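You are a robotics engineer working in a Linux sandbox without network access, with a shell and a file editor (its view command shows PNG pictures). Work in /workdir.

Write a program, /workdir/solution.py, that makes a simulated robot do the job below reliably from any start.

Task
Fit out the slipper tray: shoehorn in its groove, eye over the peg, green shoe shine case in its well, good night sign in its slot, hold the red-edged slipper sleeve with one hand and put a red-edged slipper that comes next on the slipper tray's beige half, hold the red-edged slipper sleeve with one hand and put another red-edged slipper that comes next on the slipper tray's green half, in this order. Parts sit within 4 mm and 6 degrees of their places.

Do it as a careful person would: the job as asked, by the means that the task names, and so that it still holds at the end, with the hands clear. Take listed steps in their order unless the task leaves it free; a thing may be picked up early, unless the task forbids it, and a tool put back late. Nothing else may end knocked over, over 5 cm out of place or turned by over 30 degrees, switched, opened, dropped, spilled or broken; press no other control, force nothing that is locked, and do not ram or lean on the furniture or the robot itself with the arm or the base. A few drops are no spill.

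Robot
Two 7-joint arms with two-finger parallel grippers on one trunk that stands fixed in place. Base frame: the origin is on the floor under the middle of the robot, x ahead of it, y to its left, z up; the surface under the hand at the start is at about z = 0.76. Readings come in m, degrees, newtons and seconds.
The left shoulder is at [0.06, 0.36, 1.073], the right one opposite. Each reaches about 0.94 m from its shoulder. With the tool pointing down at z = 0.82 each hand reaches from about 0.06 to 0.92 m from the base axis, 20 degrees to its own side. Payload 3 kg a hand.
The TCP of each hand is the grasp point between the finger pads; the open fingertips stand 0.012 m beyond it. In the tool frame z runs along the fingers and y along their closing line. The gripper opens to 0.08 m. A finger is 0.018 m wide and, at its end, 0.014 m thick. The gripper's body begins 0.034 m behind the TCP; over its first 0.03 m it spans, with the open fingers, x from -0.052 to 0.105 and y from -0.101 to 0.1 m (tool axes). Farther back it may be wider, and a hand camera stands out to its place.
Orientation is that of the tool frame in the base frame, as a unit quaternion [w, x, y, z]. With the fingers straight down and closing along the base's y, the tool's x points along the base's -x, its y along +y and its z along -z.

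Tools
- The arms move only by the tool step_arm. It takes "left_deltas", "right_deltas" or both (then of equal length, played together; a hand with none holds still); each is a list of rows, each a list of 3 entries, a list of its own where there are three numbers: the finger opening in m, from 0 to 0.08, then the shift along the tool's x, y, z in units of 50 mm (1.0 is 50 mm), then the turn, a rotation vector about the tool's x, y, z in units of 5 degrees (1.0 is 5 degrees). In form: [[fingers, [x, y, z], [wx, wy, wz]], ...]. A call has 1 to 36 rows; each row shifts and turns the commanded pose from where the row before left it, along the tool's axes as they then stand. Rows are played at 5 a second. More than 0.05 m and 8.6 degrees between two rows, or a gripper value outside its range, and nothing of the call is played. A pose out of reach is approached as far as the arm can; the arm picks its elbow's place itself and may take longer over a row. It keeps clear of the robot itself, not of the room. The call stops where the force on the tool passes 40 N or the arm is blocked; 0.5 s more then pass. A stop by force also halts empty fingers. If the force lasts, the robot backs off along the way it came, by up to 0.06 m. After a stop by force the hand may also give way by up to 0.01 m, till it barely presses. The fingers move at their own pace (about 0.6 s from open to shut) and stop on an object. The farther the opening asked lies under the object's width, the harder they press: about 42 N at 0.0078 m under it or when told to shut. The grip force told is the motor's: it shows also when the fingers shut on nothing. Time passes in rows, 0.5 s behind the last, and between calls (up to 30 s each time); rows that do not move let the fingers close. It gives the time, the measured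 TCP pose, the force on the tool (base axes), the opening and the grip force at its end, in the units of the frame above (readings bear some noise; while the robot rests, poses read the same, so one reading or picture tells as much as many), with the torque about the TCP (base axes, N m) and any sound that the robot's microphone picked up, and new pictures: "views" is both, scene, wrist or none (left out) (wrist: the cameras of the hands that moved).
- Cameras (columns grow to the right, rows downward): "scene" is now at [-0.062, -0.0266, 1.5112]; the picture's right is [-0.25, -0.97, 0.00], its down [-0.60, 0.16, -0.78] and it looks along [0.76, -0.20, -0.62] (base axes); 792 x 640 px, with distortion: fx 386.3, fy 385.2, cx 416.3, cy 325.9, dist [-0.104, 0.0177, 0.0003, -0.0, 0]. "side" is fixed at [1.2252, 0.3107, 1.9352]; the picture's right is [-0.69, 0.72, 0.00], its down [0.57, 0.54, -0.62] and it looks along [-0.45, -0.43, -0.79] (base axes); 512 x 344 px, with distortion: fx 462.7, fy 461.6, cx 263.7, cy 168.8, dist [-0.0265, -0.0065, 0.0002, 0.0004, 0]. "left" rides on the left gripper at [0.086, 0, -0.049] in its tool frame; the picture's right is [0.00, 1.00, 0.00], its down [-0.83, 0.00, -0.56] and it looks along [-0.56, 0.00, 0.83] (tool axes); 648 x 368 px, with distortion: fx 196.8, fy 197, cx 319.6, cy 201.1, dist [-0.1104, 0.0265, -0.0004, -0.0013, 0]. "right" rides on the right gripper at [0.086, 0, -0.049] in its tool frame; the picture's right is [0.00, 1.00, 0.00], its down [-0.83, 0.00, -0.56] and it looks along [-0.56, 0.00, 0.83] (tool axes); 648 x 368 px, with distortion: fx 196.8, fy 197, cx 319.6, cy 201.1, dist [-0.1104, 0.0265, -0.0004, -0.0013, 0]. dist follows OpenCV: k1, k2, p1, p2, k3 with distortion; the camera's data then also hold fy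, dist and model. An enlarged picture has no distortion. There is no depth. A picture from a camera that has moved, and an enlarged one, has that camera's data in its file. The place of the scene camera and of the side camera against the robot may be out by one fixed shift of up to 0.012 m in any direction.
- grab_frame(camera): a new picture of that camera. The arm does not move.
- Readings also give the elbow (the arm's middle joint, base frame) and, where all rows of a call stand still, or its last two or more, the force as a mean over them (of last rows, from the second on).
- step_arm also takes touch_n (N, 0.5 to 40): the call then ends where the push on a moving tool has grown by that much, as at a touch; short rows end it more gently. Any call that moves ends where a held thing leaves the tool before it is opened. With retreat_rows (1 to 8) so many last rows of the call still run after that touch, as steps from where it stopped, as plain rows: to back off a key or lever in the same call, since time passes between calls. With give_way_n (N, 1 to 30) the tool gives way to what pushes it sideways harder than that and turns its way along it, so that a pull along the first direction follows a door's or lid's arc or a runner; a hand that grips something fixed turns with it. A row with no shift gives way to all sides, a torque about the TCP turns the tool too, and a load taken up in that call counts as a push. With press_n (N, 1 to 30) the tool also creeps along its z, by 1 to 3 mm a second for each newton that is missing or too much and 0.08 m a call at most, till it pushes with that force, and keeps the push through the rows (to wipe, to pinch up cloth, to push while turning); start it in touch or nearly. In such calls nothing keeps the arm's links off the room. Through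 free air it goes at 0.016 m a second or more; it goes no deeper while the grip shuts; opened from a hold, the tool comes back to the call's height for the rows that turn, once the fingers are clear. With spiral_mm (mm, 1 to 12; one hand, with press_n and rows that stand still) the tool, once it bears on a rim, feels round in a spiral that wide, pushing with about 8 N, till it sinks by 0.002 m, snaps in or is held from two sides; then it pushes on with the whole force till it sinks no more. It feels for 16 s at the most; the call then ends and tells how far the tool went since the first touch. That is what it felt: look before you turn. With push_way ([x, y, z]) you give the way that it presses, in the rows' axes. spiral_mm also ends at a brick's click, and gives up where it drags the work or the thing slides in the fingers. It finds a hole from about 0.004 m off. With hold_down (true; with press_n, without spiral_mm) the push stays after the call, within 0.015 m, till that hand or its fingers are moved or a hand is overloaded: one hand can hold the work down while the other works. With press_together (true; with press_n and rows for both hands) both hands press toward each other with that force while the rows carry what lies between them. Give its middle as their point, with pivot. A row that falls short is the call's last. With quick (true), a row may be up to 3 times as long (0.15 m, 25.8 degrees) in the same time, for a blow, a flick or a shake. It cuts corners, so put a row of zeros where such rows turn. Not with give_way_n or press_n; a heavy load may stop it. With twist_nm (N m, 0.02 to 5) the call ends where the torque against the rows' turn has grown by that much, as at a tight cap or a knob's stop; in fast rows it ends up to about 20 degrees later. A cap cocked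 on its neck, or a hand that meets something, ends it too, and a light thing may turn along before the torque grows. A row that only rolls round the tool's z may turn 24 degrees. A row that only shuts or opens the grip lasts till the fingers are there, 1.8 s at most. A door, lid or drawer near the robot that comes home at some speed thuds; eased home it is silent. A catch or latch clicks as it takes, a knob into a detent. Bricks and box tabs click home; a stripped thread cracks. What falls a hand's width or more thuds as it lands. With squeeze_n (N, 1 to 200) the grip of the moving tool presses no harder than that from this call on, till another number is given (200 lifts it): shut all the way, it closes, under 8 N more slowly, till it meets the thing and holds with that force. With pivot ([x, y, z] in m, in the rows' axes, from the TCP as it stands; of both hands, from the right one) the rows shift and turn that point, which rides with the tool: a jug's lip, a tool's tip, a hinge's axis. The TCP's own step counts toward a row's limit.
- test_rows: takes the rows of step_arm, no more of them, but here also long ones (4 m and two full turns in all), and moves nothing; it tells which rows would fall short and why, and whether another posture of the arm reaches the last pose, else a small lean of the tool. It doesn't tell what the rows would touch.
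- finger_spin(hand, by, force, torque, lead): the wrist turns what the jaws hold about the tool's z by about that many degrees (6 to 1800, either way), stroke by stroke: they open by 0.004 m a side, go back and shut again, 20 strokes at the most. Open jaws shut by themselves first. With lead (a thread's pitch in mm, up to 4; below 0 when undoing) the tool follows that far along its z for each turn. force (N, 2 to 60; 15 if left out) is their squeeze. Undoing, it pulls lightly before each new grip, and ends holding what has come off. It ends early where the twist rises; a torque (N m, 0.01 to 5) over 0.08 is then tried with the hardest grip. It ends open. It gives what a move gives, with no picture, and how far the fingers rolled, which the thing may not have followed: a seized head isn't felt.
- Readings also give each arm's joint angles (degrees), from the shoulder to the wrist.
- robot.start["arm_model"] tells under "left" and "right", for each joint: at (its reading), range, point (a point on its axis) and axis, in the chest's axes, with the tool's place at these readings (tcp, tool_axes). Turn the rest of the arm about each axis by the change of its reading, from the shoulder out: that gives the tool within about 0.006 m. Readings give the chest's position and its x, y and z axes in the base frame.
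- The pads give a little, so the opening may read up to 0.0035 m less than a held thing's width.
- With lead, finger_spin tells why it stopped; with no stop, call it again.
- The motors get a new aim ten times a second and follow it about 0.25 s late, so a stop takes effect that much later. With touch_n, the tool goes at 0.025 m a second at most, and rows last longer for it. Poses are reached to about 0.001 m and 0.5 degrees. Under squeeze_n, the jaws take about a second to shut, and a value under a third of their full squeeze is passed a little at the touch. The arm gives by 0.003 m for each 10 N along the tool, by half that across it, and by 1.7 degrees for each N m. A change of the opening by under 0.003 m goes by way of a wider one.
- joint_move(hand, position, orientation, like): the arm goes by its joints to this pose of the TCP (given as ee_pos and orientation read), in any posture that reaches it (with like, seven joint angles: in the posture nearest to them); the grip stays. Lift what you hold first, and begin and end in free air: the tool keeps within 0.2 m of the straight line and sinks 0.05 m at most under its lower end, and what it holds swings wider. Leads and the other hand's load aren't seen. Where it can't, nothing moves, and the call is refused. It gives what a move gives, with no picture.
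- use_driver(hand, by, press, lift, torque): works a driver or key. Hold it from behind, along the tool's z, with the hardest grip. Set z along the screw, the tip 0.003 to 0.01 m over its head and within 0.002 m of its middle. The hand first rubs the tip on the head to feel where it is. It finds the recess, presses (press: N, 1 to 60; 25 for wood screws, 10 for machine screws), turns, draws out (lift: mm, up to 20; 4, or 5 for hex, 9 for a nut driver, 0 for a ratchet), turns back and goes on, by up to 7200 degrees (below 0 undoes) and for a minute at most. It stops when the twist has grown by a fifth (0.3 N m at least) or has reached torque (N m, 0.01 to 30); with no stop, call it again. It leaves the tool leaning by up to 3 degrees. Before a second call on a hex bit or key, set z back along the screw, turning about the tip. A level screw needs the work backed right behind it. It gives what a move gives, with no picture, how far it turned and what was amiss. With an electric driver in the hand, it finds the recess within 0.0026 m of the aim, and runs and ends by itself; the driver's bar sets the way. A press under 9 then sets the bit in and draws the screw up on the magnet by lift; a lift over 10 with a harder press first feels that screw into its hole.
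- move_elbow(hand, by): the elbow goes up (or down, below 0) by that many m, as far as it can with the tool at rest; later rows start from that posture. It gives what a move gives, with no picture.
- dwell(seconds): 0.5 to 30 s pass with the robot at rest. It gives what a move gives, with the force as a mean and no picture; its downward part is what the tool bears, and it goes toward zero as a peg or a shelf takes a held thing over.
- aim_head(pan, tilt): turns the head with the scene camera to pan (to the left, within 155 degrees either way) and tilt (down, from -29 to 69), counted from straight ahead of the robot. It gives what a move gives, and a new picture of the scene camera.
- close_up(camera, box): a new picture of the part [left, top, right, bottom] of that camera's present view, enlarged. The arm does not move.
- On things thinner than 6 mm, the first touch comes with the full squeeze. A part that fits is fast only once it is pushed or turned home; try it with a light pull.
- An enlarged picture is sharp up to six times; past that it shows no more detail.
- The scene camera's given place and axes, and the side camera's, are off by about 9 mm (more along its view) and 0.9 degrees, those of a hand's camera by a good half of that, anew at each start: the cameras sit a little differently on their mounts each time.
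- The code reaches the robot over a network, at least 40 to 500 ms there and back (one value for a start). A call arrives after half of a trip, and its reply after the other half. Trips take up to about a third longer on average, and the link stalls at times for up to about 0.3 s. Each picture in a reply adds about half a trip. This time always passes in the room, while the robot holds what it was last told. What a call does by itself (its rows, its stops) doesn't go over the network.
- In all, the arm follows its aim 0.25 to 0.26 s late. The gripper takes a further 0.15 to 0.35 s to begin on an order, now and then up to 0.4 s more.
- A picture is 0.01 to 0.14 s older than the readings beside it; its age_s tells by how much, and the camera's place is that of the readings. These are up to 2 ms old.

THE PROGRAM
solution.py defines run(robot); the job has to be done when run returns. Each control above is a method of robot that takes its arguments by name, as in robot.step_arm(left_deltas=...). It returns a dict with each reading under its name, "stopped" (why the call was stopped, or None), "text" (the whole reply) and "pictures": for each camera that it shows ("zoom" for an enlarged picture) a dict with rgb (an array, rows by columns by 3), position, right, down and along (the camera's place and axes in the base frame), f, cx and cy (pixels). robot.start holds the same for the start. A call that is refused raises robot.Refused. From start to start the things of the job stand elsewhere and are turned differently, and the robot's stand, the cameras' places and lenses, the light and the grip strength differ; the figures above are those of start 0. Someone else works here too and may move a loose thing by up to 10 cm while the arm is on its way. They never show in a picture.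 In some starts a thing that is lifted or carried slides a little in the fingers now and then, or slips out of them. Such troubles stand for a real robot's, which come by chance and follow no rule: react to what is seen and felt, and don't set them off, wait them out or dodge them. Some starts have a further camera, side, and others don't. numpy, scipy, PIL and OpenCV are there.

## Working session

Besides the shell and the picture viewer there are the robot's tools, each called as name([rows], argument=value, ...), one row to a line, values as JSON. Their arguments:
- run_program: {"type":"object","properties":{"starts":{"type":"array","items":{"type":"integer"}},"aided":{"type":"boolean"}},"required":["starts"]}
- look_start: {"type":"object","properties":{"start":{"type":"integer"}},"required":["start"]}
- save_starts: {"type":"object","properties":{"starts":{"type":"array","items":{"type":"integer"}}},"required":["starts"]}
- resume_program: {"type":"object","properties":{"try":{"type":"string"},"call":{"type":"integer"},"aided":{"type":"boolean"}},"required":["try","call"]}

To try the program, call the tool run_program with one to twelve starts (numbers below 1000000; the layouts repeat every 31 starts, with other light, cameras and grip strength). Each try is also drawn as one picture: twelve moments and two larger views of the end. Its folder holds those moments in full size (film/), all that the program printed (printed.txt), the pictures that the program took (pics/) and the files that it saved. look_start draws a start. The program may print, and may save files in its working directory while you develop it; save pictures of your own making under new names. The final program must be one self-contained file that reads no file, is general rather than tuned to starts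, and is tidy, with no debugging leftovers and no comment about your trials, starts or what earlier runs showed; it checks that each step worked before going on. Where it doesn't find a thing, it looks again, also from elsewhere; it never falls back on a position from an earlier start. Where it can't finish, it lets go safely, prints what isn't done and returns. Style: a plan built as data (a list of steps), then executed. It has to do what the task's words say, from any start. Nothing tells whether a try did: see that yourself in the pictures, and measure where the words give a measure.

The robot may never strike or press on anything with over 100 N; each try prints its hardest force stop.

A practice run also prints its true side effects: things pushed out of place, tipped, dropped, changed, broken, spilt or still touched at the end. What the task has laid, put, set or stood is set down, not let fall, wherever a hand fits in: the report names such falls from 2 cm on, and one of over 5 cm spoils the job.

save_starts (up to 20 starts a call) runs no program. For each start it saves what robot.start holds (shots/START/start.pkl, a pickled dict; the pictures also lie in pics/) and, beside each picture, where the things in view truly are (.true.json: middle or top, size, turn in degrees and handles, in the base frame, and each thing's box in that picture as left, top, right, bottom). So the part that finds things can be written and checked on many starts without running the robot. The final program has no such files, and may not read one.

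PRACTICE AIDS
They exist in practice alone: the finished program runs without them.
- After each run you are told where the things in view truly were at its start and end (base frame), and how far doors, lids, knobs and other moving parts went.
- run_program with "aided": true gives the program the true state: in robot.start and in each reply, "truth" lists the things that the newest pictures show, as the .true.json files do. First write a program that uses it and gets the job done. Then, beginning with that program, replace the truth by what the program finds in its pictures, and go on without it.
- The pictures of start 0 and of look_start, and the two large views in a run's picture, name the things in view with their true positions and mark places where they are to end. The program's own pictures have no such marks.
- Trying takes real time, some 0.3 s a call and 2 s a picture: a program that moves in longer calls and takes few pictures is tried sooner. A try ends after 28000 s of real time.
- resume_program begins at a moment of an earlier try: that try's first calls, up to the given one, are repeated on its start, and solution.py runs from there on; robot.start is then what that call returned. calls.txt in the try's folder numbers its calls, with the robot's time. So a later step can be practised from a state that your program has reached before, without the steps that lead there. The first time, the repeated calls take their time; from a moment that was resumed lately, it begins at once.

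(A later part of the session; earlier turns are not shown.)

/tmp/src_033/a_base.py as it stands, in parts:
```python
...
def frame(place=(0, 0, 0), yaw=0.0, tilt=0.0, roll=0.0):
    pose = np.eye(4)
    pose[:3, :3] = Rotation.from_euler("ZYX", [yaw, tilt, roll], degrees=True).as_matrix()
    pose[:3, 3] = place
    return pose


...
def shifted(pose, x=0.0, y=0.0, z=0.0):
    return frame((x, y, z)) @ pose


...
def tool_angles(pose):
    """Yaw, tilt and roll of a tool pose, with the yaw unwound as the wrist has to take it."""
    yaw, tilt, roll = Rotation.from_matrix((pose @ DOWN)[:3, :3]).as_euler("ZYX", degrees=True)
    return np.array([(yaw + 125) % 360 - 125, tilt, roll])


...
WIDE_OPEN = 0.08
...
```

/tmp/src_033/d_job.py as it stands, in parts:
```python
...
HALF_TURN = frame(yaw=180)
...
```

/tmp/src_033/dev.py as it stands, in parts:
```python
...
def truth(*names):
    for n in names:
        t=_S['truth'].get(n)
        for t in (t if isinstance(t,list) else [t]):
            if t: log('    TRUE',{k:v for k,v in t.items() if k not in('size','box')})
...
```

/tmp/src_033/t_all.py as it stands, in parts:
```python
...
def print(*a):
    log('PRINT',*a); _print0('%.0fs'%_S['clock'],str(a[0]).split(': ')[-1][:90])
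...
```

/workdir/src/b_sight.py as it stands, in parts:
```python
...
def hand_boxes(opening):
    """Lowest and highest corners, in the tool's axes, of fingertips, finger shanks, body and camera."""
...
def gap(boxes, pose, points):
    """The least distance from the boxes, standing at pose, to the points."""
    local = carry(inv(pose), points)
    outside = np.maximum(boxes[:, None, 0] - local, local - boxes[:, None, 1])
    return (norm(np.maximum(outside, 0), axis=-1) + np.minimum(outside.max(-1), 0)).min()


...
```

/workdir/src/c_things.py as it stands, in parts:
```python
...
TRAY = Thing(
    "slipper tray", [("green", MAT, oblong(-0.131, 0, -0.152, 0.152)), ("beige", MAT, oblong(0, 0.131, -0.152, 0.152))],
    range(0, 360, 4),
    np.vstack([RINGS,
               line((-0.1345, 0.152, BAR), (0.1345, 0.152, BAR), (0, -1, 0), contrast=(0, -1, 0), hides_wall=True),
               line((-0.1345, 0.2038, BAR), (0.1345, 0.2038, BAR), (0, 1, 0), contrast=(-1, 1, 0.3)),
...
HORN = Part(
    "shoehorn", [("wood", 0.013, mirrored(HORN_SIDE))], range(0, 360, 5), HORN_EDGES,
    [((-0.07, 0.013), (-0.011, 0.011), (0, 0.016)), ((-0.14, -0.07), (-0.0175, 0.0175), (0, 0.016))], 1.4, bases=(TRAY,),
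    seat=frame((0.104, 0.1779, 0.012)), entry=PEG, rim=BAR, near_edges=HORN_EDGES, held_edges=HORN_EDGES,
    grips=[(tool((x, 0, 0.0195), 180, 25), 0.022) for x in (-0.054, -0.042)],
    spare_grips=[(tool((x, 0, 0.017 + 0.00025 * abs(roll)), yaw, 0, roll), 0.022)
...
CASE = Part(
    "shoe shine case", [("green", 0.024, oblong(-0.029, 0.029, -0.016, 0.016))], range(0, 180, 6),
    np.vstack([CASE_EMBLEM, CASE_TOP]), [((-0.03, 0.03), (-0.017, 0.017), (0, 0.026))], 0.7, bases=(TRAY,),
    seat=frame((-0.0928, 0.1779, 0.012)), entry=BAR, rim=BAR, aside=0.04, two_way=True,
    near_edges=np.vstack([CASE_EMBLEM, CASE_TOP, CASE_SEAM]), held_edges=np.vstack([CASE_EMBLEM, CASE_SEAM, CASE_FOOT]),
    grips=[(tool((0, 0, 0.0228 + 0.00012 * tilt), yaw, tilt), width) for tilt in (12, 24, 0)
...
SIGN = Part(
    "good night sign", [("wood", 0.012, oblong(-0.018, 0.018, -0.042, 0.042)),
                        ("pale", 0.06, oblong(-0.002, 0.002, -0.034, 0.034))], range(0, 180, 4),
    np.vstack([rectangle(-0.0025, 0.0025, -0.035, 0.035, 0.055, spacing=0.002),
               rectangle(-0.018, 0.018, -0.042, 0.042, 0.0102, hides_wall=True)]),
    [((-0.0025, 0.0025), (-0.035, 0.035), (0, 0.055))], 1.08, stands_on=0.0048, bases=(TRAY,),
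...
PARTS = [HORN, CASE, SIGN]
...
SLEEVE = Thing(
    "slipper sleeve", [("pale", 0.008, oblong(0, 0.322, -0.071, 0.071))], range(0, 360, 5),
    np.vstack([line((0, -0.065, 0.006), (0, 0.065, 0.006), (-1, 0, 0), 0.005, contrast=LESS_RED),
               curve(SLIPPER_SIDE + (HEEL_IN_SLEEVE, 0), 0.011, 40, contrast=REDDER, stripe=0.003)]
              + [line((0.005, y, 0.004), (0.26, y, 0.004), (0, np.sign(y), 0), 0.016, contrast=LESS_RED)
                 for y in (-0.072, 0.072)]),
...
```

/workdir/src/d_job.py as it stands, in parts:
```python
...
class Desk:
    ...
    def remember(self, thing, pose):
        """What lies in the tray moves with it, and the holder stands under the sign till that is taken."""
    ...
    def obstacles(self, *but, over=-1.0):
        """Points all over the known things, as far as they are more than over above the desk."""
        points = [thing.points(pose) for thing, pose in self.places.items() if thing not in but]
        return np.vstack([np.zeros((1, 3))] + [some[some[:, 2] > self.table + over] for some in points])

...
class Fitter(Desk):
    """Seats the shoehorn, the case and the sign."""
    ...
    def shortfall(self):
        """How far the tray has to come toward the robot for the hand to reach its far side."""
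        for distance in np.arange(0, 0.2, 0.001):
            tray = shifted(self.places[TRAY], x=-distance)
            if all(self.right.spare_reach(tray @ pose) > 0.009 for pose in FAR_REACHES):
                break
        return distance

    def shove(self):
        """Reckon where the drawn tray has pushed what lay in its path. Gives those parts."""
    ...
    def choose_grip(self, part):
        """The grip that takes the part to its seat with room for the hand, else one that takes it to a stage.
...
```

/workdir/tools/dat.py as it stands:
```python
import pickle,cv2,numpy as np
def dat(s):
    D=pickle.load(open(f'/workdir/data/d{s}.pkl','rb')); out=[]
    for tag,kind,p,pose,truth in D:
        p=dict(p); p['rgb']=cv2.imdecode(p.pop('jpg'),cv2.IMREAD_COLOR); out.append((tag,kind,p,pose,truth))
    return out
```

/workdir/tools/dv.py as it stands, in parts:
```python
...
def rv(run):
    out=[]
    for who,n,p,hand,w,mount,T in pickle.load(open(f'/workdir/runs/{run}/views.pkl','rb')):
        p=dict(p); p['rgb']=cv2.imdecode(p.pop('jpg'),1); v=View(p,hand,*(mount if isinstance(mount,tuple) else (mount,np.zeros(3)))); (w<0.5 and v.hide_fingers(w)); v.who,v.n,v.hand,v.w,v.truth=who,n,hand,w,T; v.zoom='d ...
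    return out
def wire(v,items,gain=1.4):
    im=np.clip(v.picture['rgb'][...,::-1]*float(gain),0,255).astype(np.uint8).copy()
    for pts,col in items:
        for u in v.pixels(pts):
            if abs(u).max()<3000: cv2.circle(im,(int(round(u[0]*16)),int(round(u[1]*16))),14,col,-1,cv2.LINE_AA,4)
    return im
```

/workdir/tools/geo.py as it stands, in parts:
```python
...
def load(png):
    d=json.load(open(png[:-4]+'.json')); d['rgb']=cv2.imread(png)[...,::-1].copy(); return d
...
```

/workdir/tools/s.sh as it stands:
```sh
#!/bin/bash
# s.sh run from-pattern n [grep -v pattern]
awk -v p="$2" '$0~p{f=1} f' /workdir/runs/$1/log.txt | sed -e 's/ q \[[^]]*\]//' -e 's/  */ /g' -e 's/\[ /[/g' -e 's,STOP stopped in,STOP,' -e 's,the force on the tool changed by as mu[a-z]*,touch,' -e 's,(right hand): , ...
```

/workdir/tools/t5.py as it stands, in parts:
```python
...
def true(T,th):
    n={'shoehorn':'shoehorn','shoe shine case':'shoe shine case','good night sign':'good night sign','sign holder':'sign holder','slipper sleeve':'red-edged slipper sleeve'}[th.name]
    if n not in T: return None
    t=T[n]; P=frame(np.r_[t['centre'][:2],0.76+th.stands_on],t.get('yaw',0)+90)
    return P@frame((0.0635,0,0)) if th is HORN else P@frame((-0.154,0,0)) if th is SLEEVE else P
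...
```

```bash
cd /workdir && W=170 tools/s.sh 036_start5 "== put the shoe shine" 60 "fit >" | head -60; grep -n "spot" runs/036_start5/log.txt | head -24
```

```text
117.8 == put the shoe shine case in its well
123.5 #87 move<_drop_move<travel r 22 [661.5 -199.6 1053.9 -0.2 22. -0. ] F [0.7, 0.1, 0.9] w80.0/29.6 g0/0 
123.5 spot shoe shine case [536.6 15.3 759.8 0. -0. 93. ]
123.5 spot good night sign None
127.6 #89 move<_drop_move<travel r 6 [617.9 -421.3 1053.6 0.3 25. -0. ] F [0.2, 0.3, -0.2] w80.0/29.6 g0/0 
127.6 spot good night sign [628.6 0.2 764.6 -0. -0. -0.6]
131.2 #91 move<_drop_move<travel r 6 [661.5 -200.8 1053.9 -0. 22.4 -0.2] F [0.5, 0.0, 0.1] w80.0/29.6 g0/0 
131.2 spot shoe shine case [536.8 15.9 759.8 0. -0. 93.2]
131.2 spot good night sign None
135.2 #93 move<_drop_move<travel r 6 [617.2 -419.6 1055.6 0.2 25. 0.2] F [-1.1, 0.8, 1.0] w80.0/29.6 g0/0 
135.2 spot good night sign [628.9 0.3 764.6 0. -0. -0.6]
138.9 #95 move<_drop_move<travel r 6 [660.7 -199.8 1053. 0.2 21.8 0. ] F [0.3, -0.3, -0.5] w80.0/29.6 g0/0 
138.9 spot shoe shine case [536.8 15.3 759.8 0. -0. 94.6]
138.9 spot good night sign None
143.0 #97 move<_drop_move<travel r 6 [616.1 -418.2 1055.8 -0.1 24.8 0.4] F [0.7, 0.1, 0.2] w80.0/29.6 g0/0 
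143.0 spot good night sign [628.8 0.9 764.6 0. -0. -0.4]
146.7 #99 move<_drop_move<travel r 6 [660.1 -199.9 1052.7 -0.4 22.3 -0.3] F [1.1, -0.5, 0.7] w80.0/29.6 g0/0 
146.7 spot shoe shine case [536.5 15.2 759.8 0. -0. 94.1]
146.7 spot good night sign None
150.8 #101 move<_drop_move<travel r 6 [618.2 -422.6 1053.5 0.2 24.7 0.3] F [0.4, 0.0, 1.1] w80.0/29.6 g0/0 
150.8 spot good night sign [628.9 0.8 764.6 0. 0. -0.5]
154.8 #103 move<_drop_move<travel r 6 [660.4 -200.5 1051.2 0.1 22. 0.1] F [0.1, -0.1, 0.3] w80.0/29.6 g0/0 
154.8 spot shoe shine case [537. 15.3 759.8 0. -0. 93.5]
154.8 spot good night sign None
159.0 #105 move<_drop_move<travel r 6 [617.7 -419.3 1055.9 0.3 25. 0.4] F [0.6, 0.1, 0.3] w80.0/29.6 g0/0 
159.0 spot good night sign [628.9 -0.1 764.6 -0. -0. -0.5]
159.0 PRINT put the shoe shine case in its well: there is no way to grip the shoe shine case
161.6 #107 move<_drop_move<regroup r 1 [617.6 -419.1 1055.2 0.3 25. 0.2] F [0.1, 0.2, -0.8] w80.0/29.6 g0/0 
163.6 #108 move<_drop_move<travel r 6 [661.6 -200.4 1050.4 -0.3 22.1 -0.5] F [-0.3, -0.3, -0.1] w80.0/29.6 g0/0 
163.6 spot shoe shine case [536.8 15.5 759.8 0. -0. 94.5]
163.6 spot good night sign None
167.6 #110 move<_drop_move<travel r 6 [615.6 -420.2 1053.2 -0. 25.1 0.5] F [0.2, -0.1, 0.2] w80.0/29.6 g0/0 
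167.6 spot good night sign [628.9 0.7 764.6 -0. -0. -0.6]
171.3 #112 move<_drop_move<travel r 6 [661.7 -200.2 1054.4 -0.3 22.3 -0.2] F [0.7, -1.3, 0.1] w80.0/29.6 g0/0 
171.3 spot shoe shine case [536.6 15.8 759.8 0. -0. 95.1]
171.3 spot good night sign None
175.4 #114 move<_drop_move<travel r 6 [615.7 -419.5 1053.6 0.1 24.7 -0.1] F [0.2, 0.7, -0.3] w80.0/29.6 g0/0 
175.4 spot good night sign [628.8 0.5 764.6 -0. 0. -0.5]
179.2 #116 move<_drop_move<travel r 6 [661. -199.6 1052.8 -0.1 22.1 -0.1] F [-0.3, -0.6, 0.2] w80.0/29.6 g0/0 
179.2 spot shoe shine case [536.7 15.6 759.8 0. -0. 93.4]
179.2 spot good night sign None
183.3 #118 move<_drop_move<travel r 6 [616.7 -420. 1053.7 0.5 24.7 0.5] F [0.5, 0.9, -0.1] w80.0/29.6 g0/0 
183.3 spot good night sign [628.9 0.8 764.6 0. 0. -0.5]
187.2 #120 move<_drop_move<travel r 6 [661.6 -200.3 1053.2 -0.1 22. -0.1] F [-0.1, 0.2, 0.4] w80.0/29.6 g0/0 
187.2 spot shoe shine case [536.4 15.7 759.8 0. -0. 93.3]
187.2 spot good night sign None
191.4 #122 move<_drop_move<travel r 6 [615.6 -422.1 1053.5 0.3 24.7 -0. ] F [0.1, 0.2, -0.4] w80.0/29.6 g0/0 
191.4 spot good night sign [628.8 0.7 764.6 0. -0. -0.7]
195.3 #124 move<_drop_move<travel r 6 [662. -202.6 1054.4 -0. 22.1 -0.1] F [0.6, 0.1, 0.6] w80.0/29.6 g0/0 
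195.3 spot shoe shine case [536.6 15.6 759.8 0. -0. 93.3]
195.3 spot good night sign None
199.7 #126 move<_drop_move<travel r 6 [613.8 -419.5 1054.3 -0. 24.7 0.3] F [0.3, 0.7, 0.6] w80.0/29.6 g0/0 
199.7 spot good night sign [628.7 0.1 764.6 0. 0. -0.7]
199.7 PRINT put the shoe shine case in its well: there is no way to grip the shoe shine case
202.3 #128 move<_drop_move<regroup r 1 [614.1 -419.2 1054.2 -0.1 24.7 0.1] F [-0.2, 0.1, -0.2] w80.0/29.6 g0/0 
205.0 #129 move<_drop_move<travel r 6 [661.2 -199.4 1051.8 -0.1 22. -0.1] F [0.5, 0.2, -0.4] w80.0/29.6 g0/0 
205.0 spot shoe shine case [536.6 15.4 759.8 0. -0. 94.1]
205.0 spot good night sign None
209.3 #131 move<_drop_move<travel r 6 [617.1 -421.7 1055.5 0.2 25.2 0.1] F [-0.3, -0.2, 0.5] w80.0/29.6 g0/0 
209.3 spot good night sign [628.9 1.6 764.6 0. -0. -0.9]
4:   4.1     spot slipper tray [ 835.7 -174.6  760.1    0.    -0.    -0.8]
10:  17.1     spot slipper tray [ 835.7 -174.6  760.1    0.    -0.    -0.8]
11:  17.1     spot slipper tray [ 826.3 -169.8  760.     0.1   -0.     0.1]
12:  17.1     spot slipper tray [ 829.  -163.8  760.1    0.1   -0.    -0.1]
13:  17.1     spot slipper tray [ 822.8 -171.3  760.2    0.    -0.1   -0.1]
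14:  17.1     spot slipper tray [ 822.7 -172.   760.1    0.     0.     0.2]
15:  17.1     spot slipper tray [ 822.6 -168.8  760.2    0.1    0.1   -0.1]
16:  17.1     spot shoehorn [468.  101.5 759.8  -0.    0.   91.3]
17:  17.1     spot shoe shine case [536.9  15.3 759.8   0.   -0.   94.9]
18:  17.1     spot good night sign [648.2  -0.1 764.6   0.    0.    1.5]
19:  17.1     spot slipper sleeve [589.6  65.1 759.8   0.   -0.   89.7]
90:  92.4     spot shoehorn None
92:  96.9     spot shoehorn [ 671.2 -202.6  765.3   -0.     0.  -108.9]
111: 123.5     spot shoe shine case [536.6  15.3 759.8   0.   -0.   93. ]
112: 123.5     spot good night sign None
114: 127.6     spot good night sign [628.6   0.2 764.6  -0.   -0.   -0.6]
116: 131.2     spot shoe shine case [536.8  15.9 759.8   0.   -0.   93.2]
117: 131.2     spot good night sign None
119: 135.2     spot good night sign [628.9   0.3 764.6   0.   -0.   -0.6]
121: 138.9     spot shoe shine case [536.8  15.3 759.8   0.   -0.   94.6]
122: 138.9     spot good night sign None
124: 143.0     spot good night sign [628.8   0.9 764.6   0.   -0.   -0.4]
126: 146.7     spot shoe shine case [536.5  15.2 759.8   0.   -0.   94.1]
127: 146.7     spot good night sign None
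```

View /workdir/runs/036_start5/v086_0.jpg

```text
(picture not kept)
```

```bash
cd /workdir && W=170 tools/s.sh 036_start5 "== put the good night" 40 "fit >" | head -40; echo; W=170 tools/s.sh 036_start3 "== put the good night" 30 "fit >"; cat runs/036_start3/printed.txt | head -20; ls tools
```

```text
319.3 == put the good night sign in its slot
320.9 #194 move<_drop_move<travel r 4 [628.4 1. 855.1 179.4 40. -0.3] F [0.4, -0.7, 0.2] w80.0/80.1 g0/0 
320.9 fit fits #196 share 0.31 change [2. -1.7 -0. 0. 1.7 -0.2] at [630.6 -1.2 764.6 0. 1.7 -0.9]
320.9 fit fits #196 share 0.31 change [-2.9 -1.7 -0. -0. 6.8 -0.2] at [630.6 -1.1 764.6 0. 1.8 -0.9]
320.9 fit fits #196 share 0.41 change [-7.1 -5.4 0. 0. 10.9 -0.4] at [616.7 -4.7 765.4 0.1 15.9 -1.1]
320.9 fit fits #196 share 0.38 change [0.7 0.9 -0. 0. 3.1 -0.2] at [638.9 1.3 765.5 -0. -6.9 -0.9]
320.9 fit fits #196 share 0.41 change [-10.8 -1.3 0. 0. 14.9 -0.2] at [608.4 -0.5 767.3 0.1 24.9 -0.9]
320.9 fit fits #196 share 0.17 change [-1.5 1.7 0. 0. 2.7 2.9] at [638.5 -16.5 764.6 -0.4 2.7 20.1]
320.9 fit fits #196 share 0.16 change [-2.1 2.4 -0. -0. 3.3 -1.7] at [642.3 -14.5 764.6 0.3 -1.7 15.6]
320.9 fit fits #196 share 0.14 change [2.1 2.8 0. -0. -1. -1.7] at [637. -15.7 764.6 -0.7 4. 15.6]
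320.9 fit fits #196 share 0.18 change [-6.8 2.8 -0. 0. 8.2 -1.8] at [642.4 -14. 764.3 0.4 -1.7 15.5]
320.9 fit fits #196 share 0.23 change [-6.2 -1.8 -0. -0. 6.3 -0.6] at [626. -24. 766.5 -2.5 16.2 16.6]
320.9 fit fits #196 share 0.20 change [-4.5 1.7 0. 0. 4.7 5.7] at [635.5 -29.3 764.6 -0.7 4.7 23. ]
320.9 fit fits #196 share 0.18 change [-1.1 2.3 -0. -0. 1. 0.5] at [643.2 -26.3 764.7 0.6 -4. 17.8]
320.9 fit fits #196 share 0.16 change [3.8 1.9 0. -0. -4.3 1.7] at [638.7 -28.1 764.5 -0. 0.7 19. ]
320.9 fit fits #196 share 0.19 change [-3.1 2.1 -0. 0. 3.2 -0.5] at [645.8 -25.6 764.9 1.1 -6.7 16.8]
320.9 fit fits #196 share 0.24 change [-5.3 -1.4 0. -0. 5.6 2.3] at [626.6 -35.3 766.4 -2.2 15.5 19.5]
320.9 fit fits #196 share 0.21 change [-2.7 -5.4 -0. 0. 4.4 0.8] at [652.7 -12.4 779.7 0.5 4.4 -11.9]
320.9 fit fits #196 share 0.28 change [-1.1 -1.3 -0. 0. 2.7 1.6] at [659.9 -9.9 779.8 -0.3 -2.3 -11.1]
320.9 fit fits #196 share 0.23 change [-3.7 1.2 -0. -0. 5.3 -3.1] at [648.5 -4.8 780.2 1. 10.3 -15.8]
320.9 fit fits #196 share 0.27 change [0.8 5.3 -0. 0. -0.2 5.6] at [667.8 -4.9 780.7 -1.6 -10.1 -7.1]
320.9 fit fits #196 share 0.23 change [-2. -6.5 0. 0. 2.4 2.8] at [643.9 -11.6 780.9 1.6 12.3 -9.9]
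325.7 #197 move<_drop_move<travel r 3 [619.4 -37.3 865.6 179.3 40. -0.1] F [0.6, 1.0, 0.0] w80.0/80.1 g0/0 
330.2 #201 move<_drop_move<travel r 8 [569.1 18.3 855.3 117. 40.3 0.1] F [-1.1, -0.4, -0.5] w80.0/80.1 g0/0 
330.2 fit fits #203 share 0.15 change [-7. -1.1 -0. -0. 7.3 -8.3] at [563.8 24.1 764.6 4. 6.6 -71. ]
330.2 fit fits #203 share 0.12 change [-0.4 3.8 0. 0. 0.1 -10.6] at [573.4 16.1 764.8 -2.3 -4.7 -73.4]
330.2 fit fits #203 share 0.21 change [-9. 0.4 0. 0. 10. -5.1] at [562.1 30.8 765.6 8.1 13.7 -67.6]
330.2 fit fits #203 share 0.07 change [-2. -0.3 -0. -0. 1. 6.6] at [571.3 11.4 765.1 -5.4 -7.7 -56.1]
330.2 fit fits #203 share 0.14 change [-4.4 0.4 -0. -0. 5.3 -6.3] at [562.1 30.9 766.2 7.9 14.1 -68.7]
330.2 fit fits #203 share 0.20 change [-3.2 -0.4 0. -0. 3.9 -0.1] at [545.5 -10.1 764.6 1.7 3.7 -50.9]
330.2 fit fits #203 share 0.16 change [1.2 -2.2 -0. 0. -0.9 -1.4] at [549.9 -18.3 764.9 -2.5 -5.5 -52.2]
330.2 fit fits #203 share 0.20 change [-2. 1.9 0. -0. 2.5 1.3] at [545. -5.9 765. 3.4 6.9 -49.5]
330.2 fit fits #203 share 0.20 change [0.2 -1.4 -0. 0. -0. -1.1] at [552.9 -20.7 765.5 -4.4 -9.4 -51.8]
330.2 fit fits #203 share 0.19 change [0.4 -0. -0. -0. 0.1 -1.6] at [542. -5.2 765.4 4.4 9.5 -52.3]
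330.2 fit fits #203 share 0.43 change [-1.8 -1. 0. -0. 1.6 1.7] at [552.2 -21.2 764.6 1.2 1.3 -85.1]
330.2 fit fits #203 share 0.20 change [-0.1 -0. 0. 0. -0. 2. ] at [553.6 -27.7 764.8 -3.9 -3.9 -84.8]
330.2 fit fits #203 share 0.37 change [-2.2 -1.3 -0. -0. 2.1 2.3] at [551.6 -16.1 765. 5.4 5.5 -84.4]
330.2 fit fits #203 share 0.16 change [-0.1 -0. 0. 0. -0. 2.3] at [553.8 -32.4 765.4 -7.7 -7.8 -84.3]
330.2 fit fits #203 share 0.35 change [0.7 -1.3 -0. 0. -0.8 2.9] at [551.5 -14.1 765.3 7.1 7.1 -83.7]
330.2 fit fits #203 share 0.18 change [1.7 -0.7 0. -0. -3.7 0.7] at [554.1 0.2 764.6 -2. -3.3 -62.1]

331.2 == put the good night sign in its slot
333.9 #241 move<_drop_move<travel r 10 [623.8 12.1 853.9 192.1 39.9 -0. ] F [0.3, -0.4, 0.0] w79.8/79.9 g0/0 
333.9 fit fits #243 share 0.35 change [3.5 0.6 -0. -0. -2.8 0.6] at [626.8 13.9 764.5 0.3 -2.8 12.8]
333.9 fit fits #243 share 0.38 change [0.7 -0. -0. -0. 0.1 0.7] at [628.9 13.7 764.8 0.5 -4.9 12.9]
333.9 fit fits #243 share 0.29 change [1.3 0.7 -0. 0. -0.5 0.6] at [619.9 12.6 764.6 -0.5 4.5 12.8]
333.9 fit fits #243 share 0.38 change [-4. -0.1 -0. -0. 5. 0.7] at [629. 13.7 764.7 0.5 -5. 12.9]
333.9 fit fits #243 share 0.64 change [-4.3 1.1 -0. 0. 5.4 0.6] at [609.8 10.7 766.1 -1.6 15.4 12.7]
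333.9 fit fits #243 share 0.36 change [3.4 -0.8 -0. 0. -2.7 0.6] at [626.5 14.5 764.5 0.3 -2.7 12.8]
333.9 fit fits #243 share 0.36 change [0.8 -0.7 -0. -0. 0. 0.7] at [628.6 15. 764.8 0.5 -4.9 12.8]
333.9 fit fits #243 share 0.31 change [1.6 -0.7 -0. -0. -0.8 0.6] at [620.1 13.1 764.6 -0.4 4.2 12.8]
333.9 fit fits #243 share 0.36 change [-4. -0.6 -0. 0. 4.9 0.7] at [628.7 15.1 764.7 0.5 -5.1 12.8]
333.9 fit fits #243 share 0.33 change [-2.5 -2.7 -0. 0. 3.6 0.7] at [611.8 9.4 765.8 -1.4 13.6 12.8]
333.9 fit fits #243 share 0.28 change [-2.2 -1.4 -0. 0. 2.4 -0.2] at [650.7 -2.4 764.5 0.3 2.4 -12. ]
333.9 fit fits #243 share 0.29 change [-0.9 0. -0. 0. 0.5 2.7] at [656.9 -2.3 764.7 -0.6 -4.5 -9.1]
333.9 fit fits #243 share 0.27 change [4. 0.9 -0. -0. -4.4 -4.7] at [652.5 -0.4 764.4 -0.1 0.6 -16.5]
333.9 fit fits #243 share 0.23 change [4.7 -0.1 -0. 0. -4.2 -4.7] at [667. -4.5 766.2 -1. -14.2 -16.5]
333.9 fit fits #243 share 0.37 change [0.9 -1.4 0. 0. -0.4 -2.5] at [644.3 -1.1 765.2 0.8 9.6 -14.3]
333.9 fit fits #243 share 0.33 change [-1.2 -3.4 -0. -0. -0.6 0.8] at [640.5 -5.7 764.5 0.1 -0.6 13. ]
333.9 fit fits #243 share 0.35 change [-0.2 -1.4 -0. -0. -1.9 0.7] at [645.8 -2.5 764.7 0.7 -6.8 12.9]
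333.9 fit fits #243 share 0.43 change [-1.2 -3.8 -0. -0. -0.5 0.7] at [635.8 -7. 764.9 -0.4 4.5 12.9]
333.9 fit fits #243 share 0.37 change [-4.5 -2.8 -0. 0. 2.6 0.8] at [646.6 -3.7 764.6 0.7 -7.4 13. ]
333.9 fit fits #243 share 0.57 change [-1. -2.5 0. 0. -0.4 0.6] at [631.2 -6.8 765.6 -1. 9.6 12.8]
338.3 #244 move<_drop_move<travel r 3 [622.7 -29.3 865.4 192. 39.9 0.1] F [-1.0, -0.2, 0.2] w79.8/79.9 g0/0 
338.3 spot good night sign None
347.2 #247 move<_drop_move<travel r 24 [659.7 -200.2 1052.9 -0.5 21.9 0. ] F [-0.8, -0.2, -0.3] w79.8/79.9 g0/0 
347.2 spot good night sign None
350.6 #249 move<_drop_move<travel r 6 [615.9 -423.1 1054. 0.2 24.6 0.3] F [0.3, 0.8, 0.1] w79.8/79.9 g0/0 
350.6 spot good night sign None
355.1 #251 move<_drop_move<travel r 11 [571. 25.7 1050.5 25. 15.1 -0.1] F [0.8, -0.8, -0.3] w79.8/79.9 g0/0 
355.1 spot good night sign None
DROP shoehorn [0.709, -0.04, 0.847] -> ([0.709, -0.059, 0.773], 103.0, 180, [0.765, 0.781])
58s dropped
OK shoehorn
DROP shoe shine case [0.658, 0.008, 0.85] -> ([0.544, 0.041, 0.777], 119.0, 90, [0.76, 0.794])
146s dropped
199s the good night sign is nowhere to be seen
262s the good night sign is nowhere to be seen
291s the good night sign is nowhere to be seen
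328s there is no way to grip the shoe shine case
FAILED shoe shine case
371s the good night sign is nowhere to be seen
424s the good night sign is nowhere to be seen
477s the good night sign is nowhere to be seen
532s the good night sign is nowhere to be seen
584s the good night sign is nowhere to be seen
FAILED good night sign
b.sh
cal1.py
cal2.py
creep.py
dat.py
dv.py
fit_parts.py
fit_tray.py
geo.py
gf.py
k1.py
kin.py
l.sh
last.sh
lastn.sh
mont.py
s.sh
smoke.py
summ.py
t1.py
t10.py
t11.py
t12.py
t13.py
t14.py
t15.py
t16.py
t17.py
t18.py
t19.py
t2.py
t20.py
t21.py
t22.py
t23.py
t24.py
t25.py
t26.py
t27.py
t28.py
t29.py
t3.py
t30.py
t4.py
t5.py
t6.py
t7.py
t8.py
t9.py
tri.py
```

```bash
cd /workdir && cat tools/mont.py; cat > tools/t31.py <<'E'
from dv import *
ims=[]
for run,n in (('036_start5',196),('036_start3',243),('036_start16',None)):
    V=rv(run)
    if n is None:
        vs=[v for v in V if v.who in('survey',)][1:3]
    else: vs=[v for v in V if v.n==n][:1]+[v for v in V if v.n>n and v.who=='survey'][:1]
    for v in vs:
        ims.append(wire(v,[]))
        print(run,v.n,v.who,{k:(t['centre'],t['yaw'],t['tilt']) for k,t in v.truth.items() if 'sign' in k or 'horn' in k})
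cv2.imwrite('view/a.png',np.vstack([np.hstack(ims[i:i+2]) for i in range(0,len(ims)-1,2)]))
E
python3 tools/t31.py
```

```text
import sys,cv2,numpy as np
def mont(files,out,cols,scale=1.0,crop=None):
    ims=[]
    for f in files:
        im=cv2.imread(f) if isinstance(f,str) else f
        if crop: im=im[crop[1]:crop[3],crop[0]:crop[2]]
        im=cv2.resize(im,None,fx=scale,fy=scale,interpolation=cv2.INTER_CUBIC if scale>1 else cv2.INTER_AREA)
        if isinstance(f,str): cv2.putText(im,f[-32:],(3,12),0,0.4,(0,255,255),1)
        ims.append(im)
    h=max(i.shape[0] for i in ims);w=max(i.shape[1] for i in ims)
    rows=(len(ims)+cols-1)//cols
    M=np.zeros((rows*h,cols*w,3),np.uint8)
    for k,i in enumerate(ims): M[k//cols*h:k//cols*h+i.shape[0],k%cols*w:k%cols*w+i.shape[1]]=i
    cv2.imwrite(out,M)
if __name__=='__main__':
    mont(sys.argv[4:],sys.argv[1],int(sys.argv[2]),float(sys.argv[3]))
036_start5 196 locate {'shoehorn': ([0.828, 0.003, 0.78], -91.0, 0), 'good night sign': ([0.638, 0.002, 0.792], -91.0, 11), 'sign holder': ([0.634, 0.002, 0.767], -91.0, 0)}
036_start5 208 survey {'shoehorn': ([0.828, 0.003, 0.78], -91.0, 0), 'good night sign': ([0.638, 0.002, 0.792], -91.0, 11), 'sign holder': ([0.634, 0.002, 0.767], -91.0, 0)}
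036_start3 243 locate {'shoehorn': ([0.831, 0.003, 0.78], 89.0, 180), 'good night sign': ([0.63, 0.015, 0.792], -77.0, 11), 'sign holder': ([0.626, 0.014, 0.767], -77.0, 0)}
036_start3 248 survey {'shoehorn': ([0.831, 0.003, 0.78], 89.0, 180), 'good night sign': ([0.63, 0.015, 0.792], -77.0, 11), 'sign holder': ([0.626, 0.014, 0.767], -77.0, 0)}
036_start16 60 survey {'shoehorn': ([0.73, -0.049, 0.775], -80.0, 2), 'good night sign': ([0.636, 0.009, 0.792], -93.0, 0), 'sign holder': ([0.636, 0.009, 0.767], -94.0, 0)}
036_start16 62 survey {'shoehorn': ([0.73, -0.049, 0.775], -80.0, 2), 'good night sign': ([0.636, 0.009, 0.792], -93.0, 0), 'sign holder': ([0.636, 0.009, 0.767], -94.0, 0)}
```

View /workdir/view/a.png

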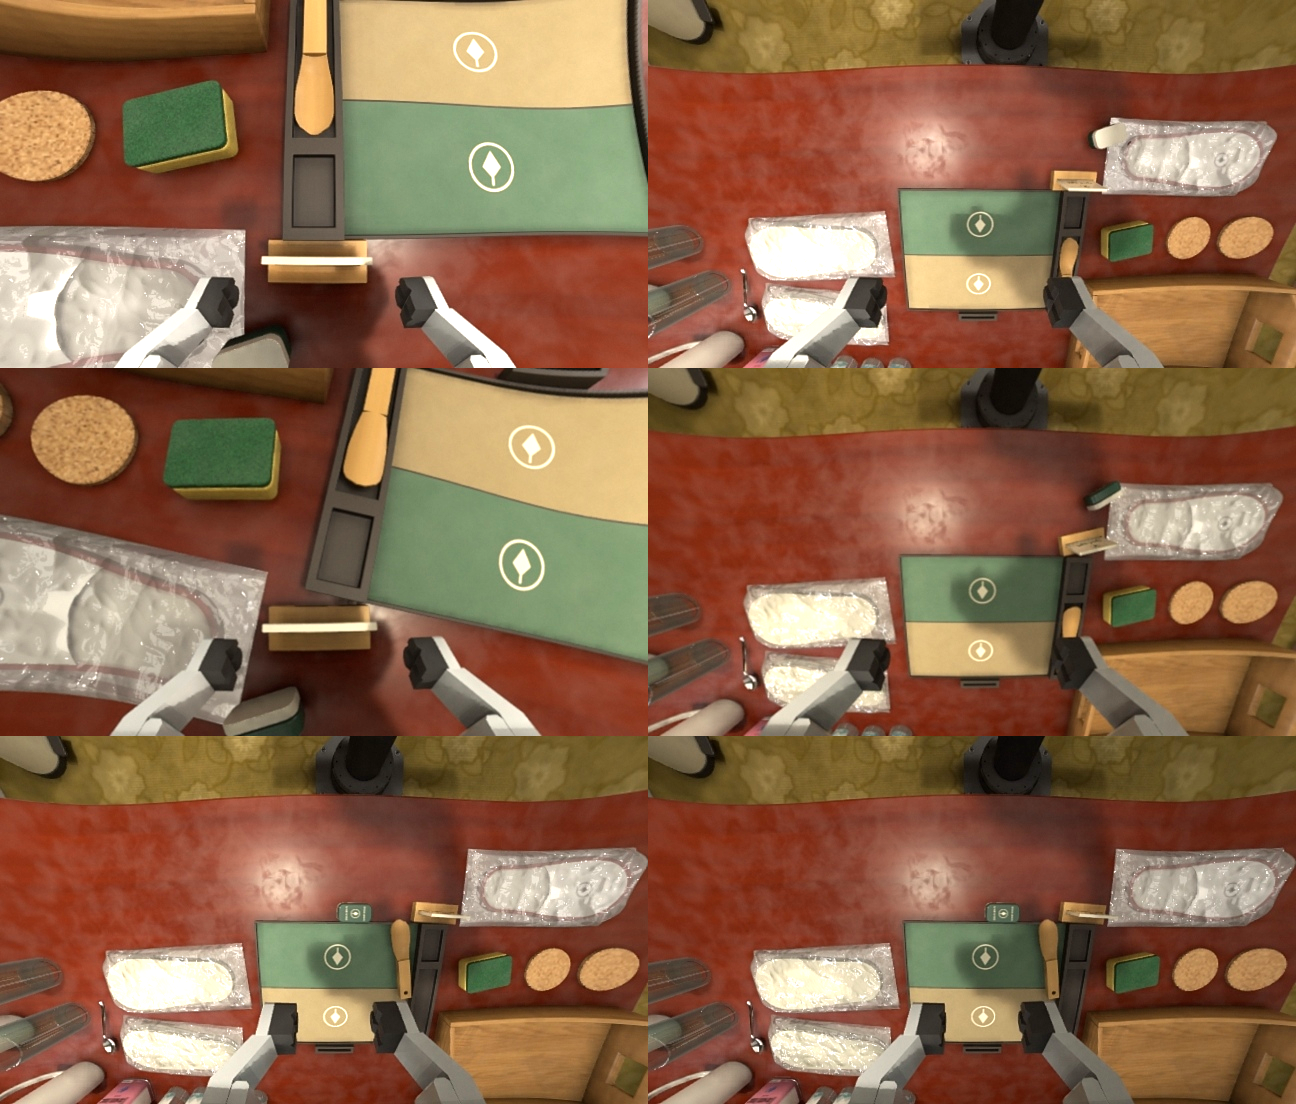

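```bash
cd /workdir && grep -l choose_grip tools/*.py; cat tools/t25.py | head -60; cat tools/smoke.py | head -60; ls shots | head -40 | tr '\n' ' '
```

```text
exec(open('/workdir/tools/dv.py').read()); exec(open('/workdir/src/d_job.py').read())
def prep(run):
    V=[v for v in rv(run) if not v.zoom][:5]
    D=Desk.__new__(Desk); D.table=0.76; D.in_tray=set(); D.places={}
    tray=D.spot(V[0],TRAY); S={}
    for view in V:
        pose=D.spot(view,TRAY)
        if pose is not None:
            pose,_=fit([view],RINGS,pose,(0.009,0.005,0.002),(0.02,0.02,0.01,0.02,0.02,0.1)); S[view]=view.edges(RINGS,pose,0.0015)
    return tray,S
slack=np.array([0.01,0.01,0.01,0.02,0.02,0.02,0.05,0.05,0.02,0.001,0.001,0.2])
def solve(tray,S,slack=slack,w=1):
    def misses(change):
        for view in S: view.mount=twist((change*slack)[:6])
        pose=tray@twist((change*slack)[6:])
        return [view.misses(seen,pose)[seen[4]] for view,seen in S.items()]
    r=least_squares(lambda c:np.r_[np.concatenate(misses(c)),w*c],np.zeros(12),loss='soft_l1'); c=r.x
    return twist((c*slack)[:6]),tray@twist((c*slack)[6:]),misses(c),r
if __name__=='__main__':
  for run in sys.argv[1:]:
    tray,S=prep(run); M,T,m,r=solve(tray,S)
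    print(run,'mount',p6(M),'tray',p6(T),'nfev',r.nfev,r.status); print('   n',[len(x) for x in m],'rms',np.array([np.sqrt((x**2).mean()) for x in m]),'age',[v.picture.get('age_s') for v in S])
    sd=np.sqrt(np.diag(inv(r.jac.T@r.jac)))*slack; print('   sd',sd[:3]*1e3,np.degrees(sd[3:6]),sd[6:9]*1e3,np.degrees(sd[11]))
    for v in S:
        M,T,m,r=solve(tray,{k:x for k,x in S.items() if k is not v}); print('     without',v.n,p6(M),p6(T)[[2,5]],'%.2f'%np.sqrt((np.concatenate(m)**2).mean()))
# kinematic fake robot: runs the code paths of solution.py with stubbed sight, with and without random setbacks
import os,pickle,sys,random,types,io,contextlib,traceback,numpy as np; os.chdir('/tmp')
from scipy.spatial.transform import Rotation
M=types.ModuleType('sol'); sys.modules['sol']=M; G=M.__dict__; exec(compile(open('/workdir/solution.py').read(),'solution.py','exec'),G)
ST=pickle.load(open('/workdir/shots/0/start.pkl','rb')); frame,twist=G['frame'],G['twist']
P={'p':0.0}; bad=lambda k=1:random.random()<k*P['p']
def up(name,var):
    f=sys._getframe(1)
    while f:
        if f.f_code.co_name==name: return f.f_locals.get(var,True)
        f=f.f_back
class R:
    fake=True
    class Refused(Exception): pass
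    def __init__(s):
        s.start=ST; s.r={k:v for k,v in ST.items() if k not in('pictures','truth')}; s.pose={h:G['Arm'](None,h,ST).pose for h in('left','right')}; s.held=0
    def step_arm(s,**k):
        stop=None
        for h in('left','right'):
            for o,sh,t in k.get(h+'_deltas',[]):
                assert 0<=o<=0.08 and np.linalg.norm(sh)<=1.0001 and np.linalg.norm(t)<=1.72,(o,sh,t)
                s.pose[h]=s.pose[h]@twist(np.r_[np.multiply(sh,0.05),np.radians(t)*5]); w=o
                if o==0 and h=='left': w=0 if bad() else 0.0015
                if h=='right':
                    if o>0: s.held=0
                    elif 'squeeze_n' in k: s.held=0.07 if up('pinch_heel','x') else (up('pick','width') or 0.07)-0.001
                    elif s.held and bad(0.03): s.held=0; stop='the held thing left the tool'
                    w=o or s.held
                s.r[h+'_grip_width']=w; s.r[h+'_grip_force']=30*(o==0)
            if h+'_deltas' in k: assert 1<=len(k[h+'_deltas'])<=36,len(k[h+'_deltas'])
            s.r[h+'_ee_pos']=s.pose[h][:3,3].tolist(); x,y,z,w=Rotation.from_matrix(s.pose[h][:3,:3]).as_quat(); s.r[h+'_orientation']=[w,x,y,z]
        return {**s.r,'stopped':stop or ('touch' if 'touch_n' in k and bad() else None),'text':''}
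    def test_rows(s,**k): return {'text':'every row is in reach'}
    def grab_frame(s,camera):
        C=s.pose['right']@G['CAMERA_IN_TOOL']; p={**ST['pictures']['right'],'position':C[:3,3],'right':C[:3,0],'down':C[:3,1],'along':C[:3,2]}
        return {'pictures':{'right':p,'zoom':p},'text':''}
    def close_up(s,camera,box):
        assert 0<=box[0]<box[2]<=648 and 0<=box[1]<box[3]<=368,box; return s.grab_frame(camera)
W={G['TRAY']:frame((0.826,-0.325,0.76)),G['HORN']:frame((0.48,-0.2,0.76),15),G['CASE']:frame((0.63,-0.3,0.76),8),G['SIGN']:frame((0.632,-0.166,0.7648),-7),G['SLEEVE']:frame((0.59,-0.085,0.76),90)}
def cal(self):
    self.left.move(G['LEFT_REST']); self.survey(G['TRAY'],G['HORN'],G['CASE'],G['SIGN'],G['SLEEVE'])
G['Desk'].spot=lambda self,v,t,*a,**k:None if bad() else self.places.get(t,W.get(t,frame((0.7,-0.3,0.76))))
G['fit']=lambda v,e,p,*a,**k:(p,0.0 if bad() else 1.0)
sc=G['scan']; G['scan']=lambda v,e,p,*a,**k:(sc(v,e,p,*a,**k),[p])[1]
G['redness']=lambda v,p:np.ones(len(p))
G['PLAN'][0].action=cal
G['_FAKE']=True
if 'dump' in G: G['dump']=lambda:0; G['_spot0']=None
for seed in range(int(sys.argv[1]) if len(sys.argv)>1 else 3):
    random.seed(seed); P['p']=0.15*bool(seed); o=io.StringIO()
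    with contextlib.redirect_stdout(o): G['run'](R())
    t=o.getvalue()
    if 'Traceback' in t: print(t[t.index('Traceback'):][-900:]); break
    print(seed,len(t.splitlines()),[l[:70] for l in t.splitlines() if 'Not done' in l or 'fitted' in l or not seed])
0 1 10 11 12 13 14 15 16 17 18 19 2 20 21 22 23 24 25 26 27 28 29 3 30 4 5 6 7 8 9 
```

```bash
cd /workdir && cp -r src /tmp/src_036 && cat > tools/t32.py <<'E'
# grip room for all layouts after the tray draw
exec(open('/workdir/tools/dv.py').read()); exec(open('/workdir/src/d_job.py').read())
import json
ST=pickle.load(open('/workdir/shots/0/start.pkl','rb'))
class R: start=ST
def world(s):
    T={}
    for f in glob.glob(f'/workdir/shots/{s}/**/*.true.json',recursive=True):
        j=json.load(open(f)); j=j if isinstance(j,list) else j.get('things',j)
        for t in j: T[t['name']]=t
    return T
def setup(s,noise=0):
    T=world(s); J=Fitter(R); J.right.can=lambda *w:True
    def P(n,dz=0,dy=0): t=T[n]; return frame((*t['centre'][:2],0.76+dz),t['yaw']+dy)
    ty=T['slipper tray']['centre'][1]
    J.remember(TRAY,frame((0.826,ty-0.025,0.76)))
    J.remember(HORN,P('shoehorn',0,90)@frame((0.0635,0,0))); J.remember(CASE,P('shoe shine case',0,90)); J.remember(SIGN,P('good night sign',0.0048,90))
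    J.remember(SLEEVE,frame((0.59,ty+0.215,0.76),90))
    return J,T
def rooms(J,part):
    pts=J.obstacles(part); out=[]
    for pose,(grip,width) in product([J.places[part]]+[J.places[part]@HALF_TURN]*part.two_way,list(part.grips)+list(part.spare_grips)):
        b=hand_boxes(min(width+0.014,WIDE_OPEN)); out.append(min(gap(b,shifted(pose@grip,z=z),pts) for z in (0,0.015,0.03)))
    return np.array(out)*1e3
if __name__=='__main__':
  for s in range(31):
    J,T=setup(s); d=J.shortfall(); J.remember(TRAY,shifted(J.places[TRAY],x=-d)); pu=J.shove(); o='%2d draw %2.0f %s'%(s,d*1e3,''.join(p.name[5] for p in pu))
    for part in PARTS:
        c=J.choose_grip(part)
        if c is None: o+=' | NONE best %.0f'%rooms(J,part).max()
        else:
            pose,g,w,t=c; b=hand_boxes(min(w+0.014,WIDE_OPEN)); r=min(gap(b,shifted(pose@g,z=z),J.obstacles(part)) for z in (0,0.015,0.03))
            o+=' | %s w%2.0f %s room %3.0f'%('seat ' if t is part.seat else 'STAGE',w*1e3,np.round(tool_angles(pose@g)).astype(int),r*1e3)
        J.places[part]=J.places[TRAY]@part.seat; J.in_tray.add(part)
    print(o)
E
python3 - <<'E'
import glob,json
f=glob.glob('/workdir/shots/5/**/*.true.json',recursive=True); print(f); j=json.load(open(f[0])); j=j if isinstance(j,list) else j
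print([(t['name'],t['centre'],t.get('yaw')) for t in j if any(k in t['name'] for k in('horn','case','sign','tray','red-edged slipper sl'))])
E
python3 tools/t32.py
```

```text
['/workdir/shots/5/pics/000_side.true.json', '/workdir/shots/5/pics/000_scene.true.json', '/workdir/shots/5/pics/000_right.true.json', '/workdir/shots/5/pics/000_left.true.json']Traceback (most recent call last):
  File "<stdin>", line 3, in <module>
  File "<stdin>", line 3, in <genexpr>
TypeError: string indices must be integers, not 'str'
Traceback (most recent call last):
  File "/workdir/tools/t32.py", line 27, in <module>
    J,T=setup(s); d=J.shortfall(); J.remember(TRAY,shifted(J.places[TRAY],x=-d)); pu=J.shove(); o='%2d draw %2.0f %s'%(s,d*1e3,''.join(p.name[5] for p in pu))
        ~~~~~^^^
  File "/workdir/tools/t32.py", line 15, in setup
    ty=T['slipper tray']['centre'][1]
       ~^^^^^^^^^^^^^^^^
KeyError: 'slipper tray'
```

```bash
cd /workdir && python3 - <<'E'
import glob,json
j=json.load(open('/workdir/shots/5/pics/000_scene.true.json')); print(j.keys() if isinstance(j,dict) else type(j))
for t in j['things']:
    if any(k in t['name'] for k in('horn','case','sign','tray','red-edged slipper sl')): print({k:v for k,v in t.items() if k not in('box','corners')})
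E
```

```text
dict_keys(['time_s', 'things'])
{'name': 'shoehorn', 'centre': [0.469, 0.039, 0.768], 'size': [0.035, 0.152, 0.016], 'yaw': 1.0, 'tilt': 0, 'foot_top_z': [0.76, 0.776]}
{'name': 'shoe shine case', 'centre': [0.536, 0.024, 0.773], 'size': [0.034, 0.06, 0.026], 'yaw': 4.0, 'tilt': 0, 'foot_top_z': [0.76, 0.786]}
{'name': 'good night sign', 'centre': [0.648, 0.0, 0.792], 'size': [0.07, 0.005, 0.055], 'yaw': -88.0, 'tilt': 0, 'foot_top_z': [0.765, 0.82]}
{'name': 'red-edged slipper sleeve', 'centre': [0.59, 0.224, 0.769], 'top_z': 0.783}
{'name': "slipper tray's beige half", 'top': [0.89, -0.174, 0.765], 'size': [0.304, 0.131], 'yaw': -90.0}
{'name': "slipper tray's green half", 'top': [0.759, -0.174, 0.765], 'size': [0.304, 0.131], 'yaw': -90.0}
{'name': 'sign holder', 'centre': [0.648, 0.0, 0.767], 'size': [0.084, 0.036, 0.015], 'yaw': -88.0, 'tilt': 0, 'foot_top_z': [0.76, 0.775]}
{'name': 'slipper tray', 'centre': [0.834, -0.15, 0.775], 'size': [0.36, 0.288, 0.03], 'yaw': -90.0, 'tilt': 0, 'foot_top_z': [0.76, 0.79]}
{'name': 'wooden tray', 'centre': [0.99, 0.265, 0.791], 'size': [0.42, 0.28, 0.062], 'yaw': -90.0, 'tilt': 0, 'foot_top_z': [0.76, 0.822], 'handles': [[0.99, 0.469, 0.816], [0.99, 0.06, 0.816]]}
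```

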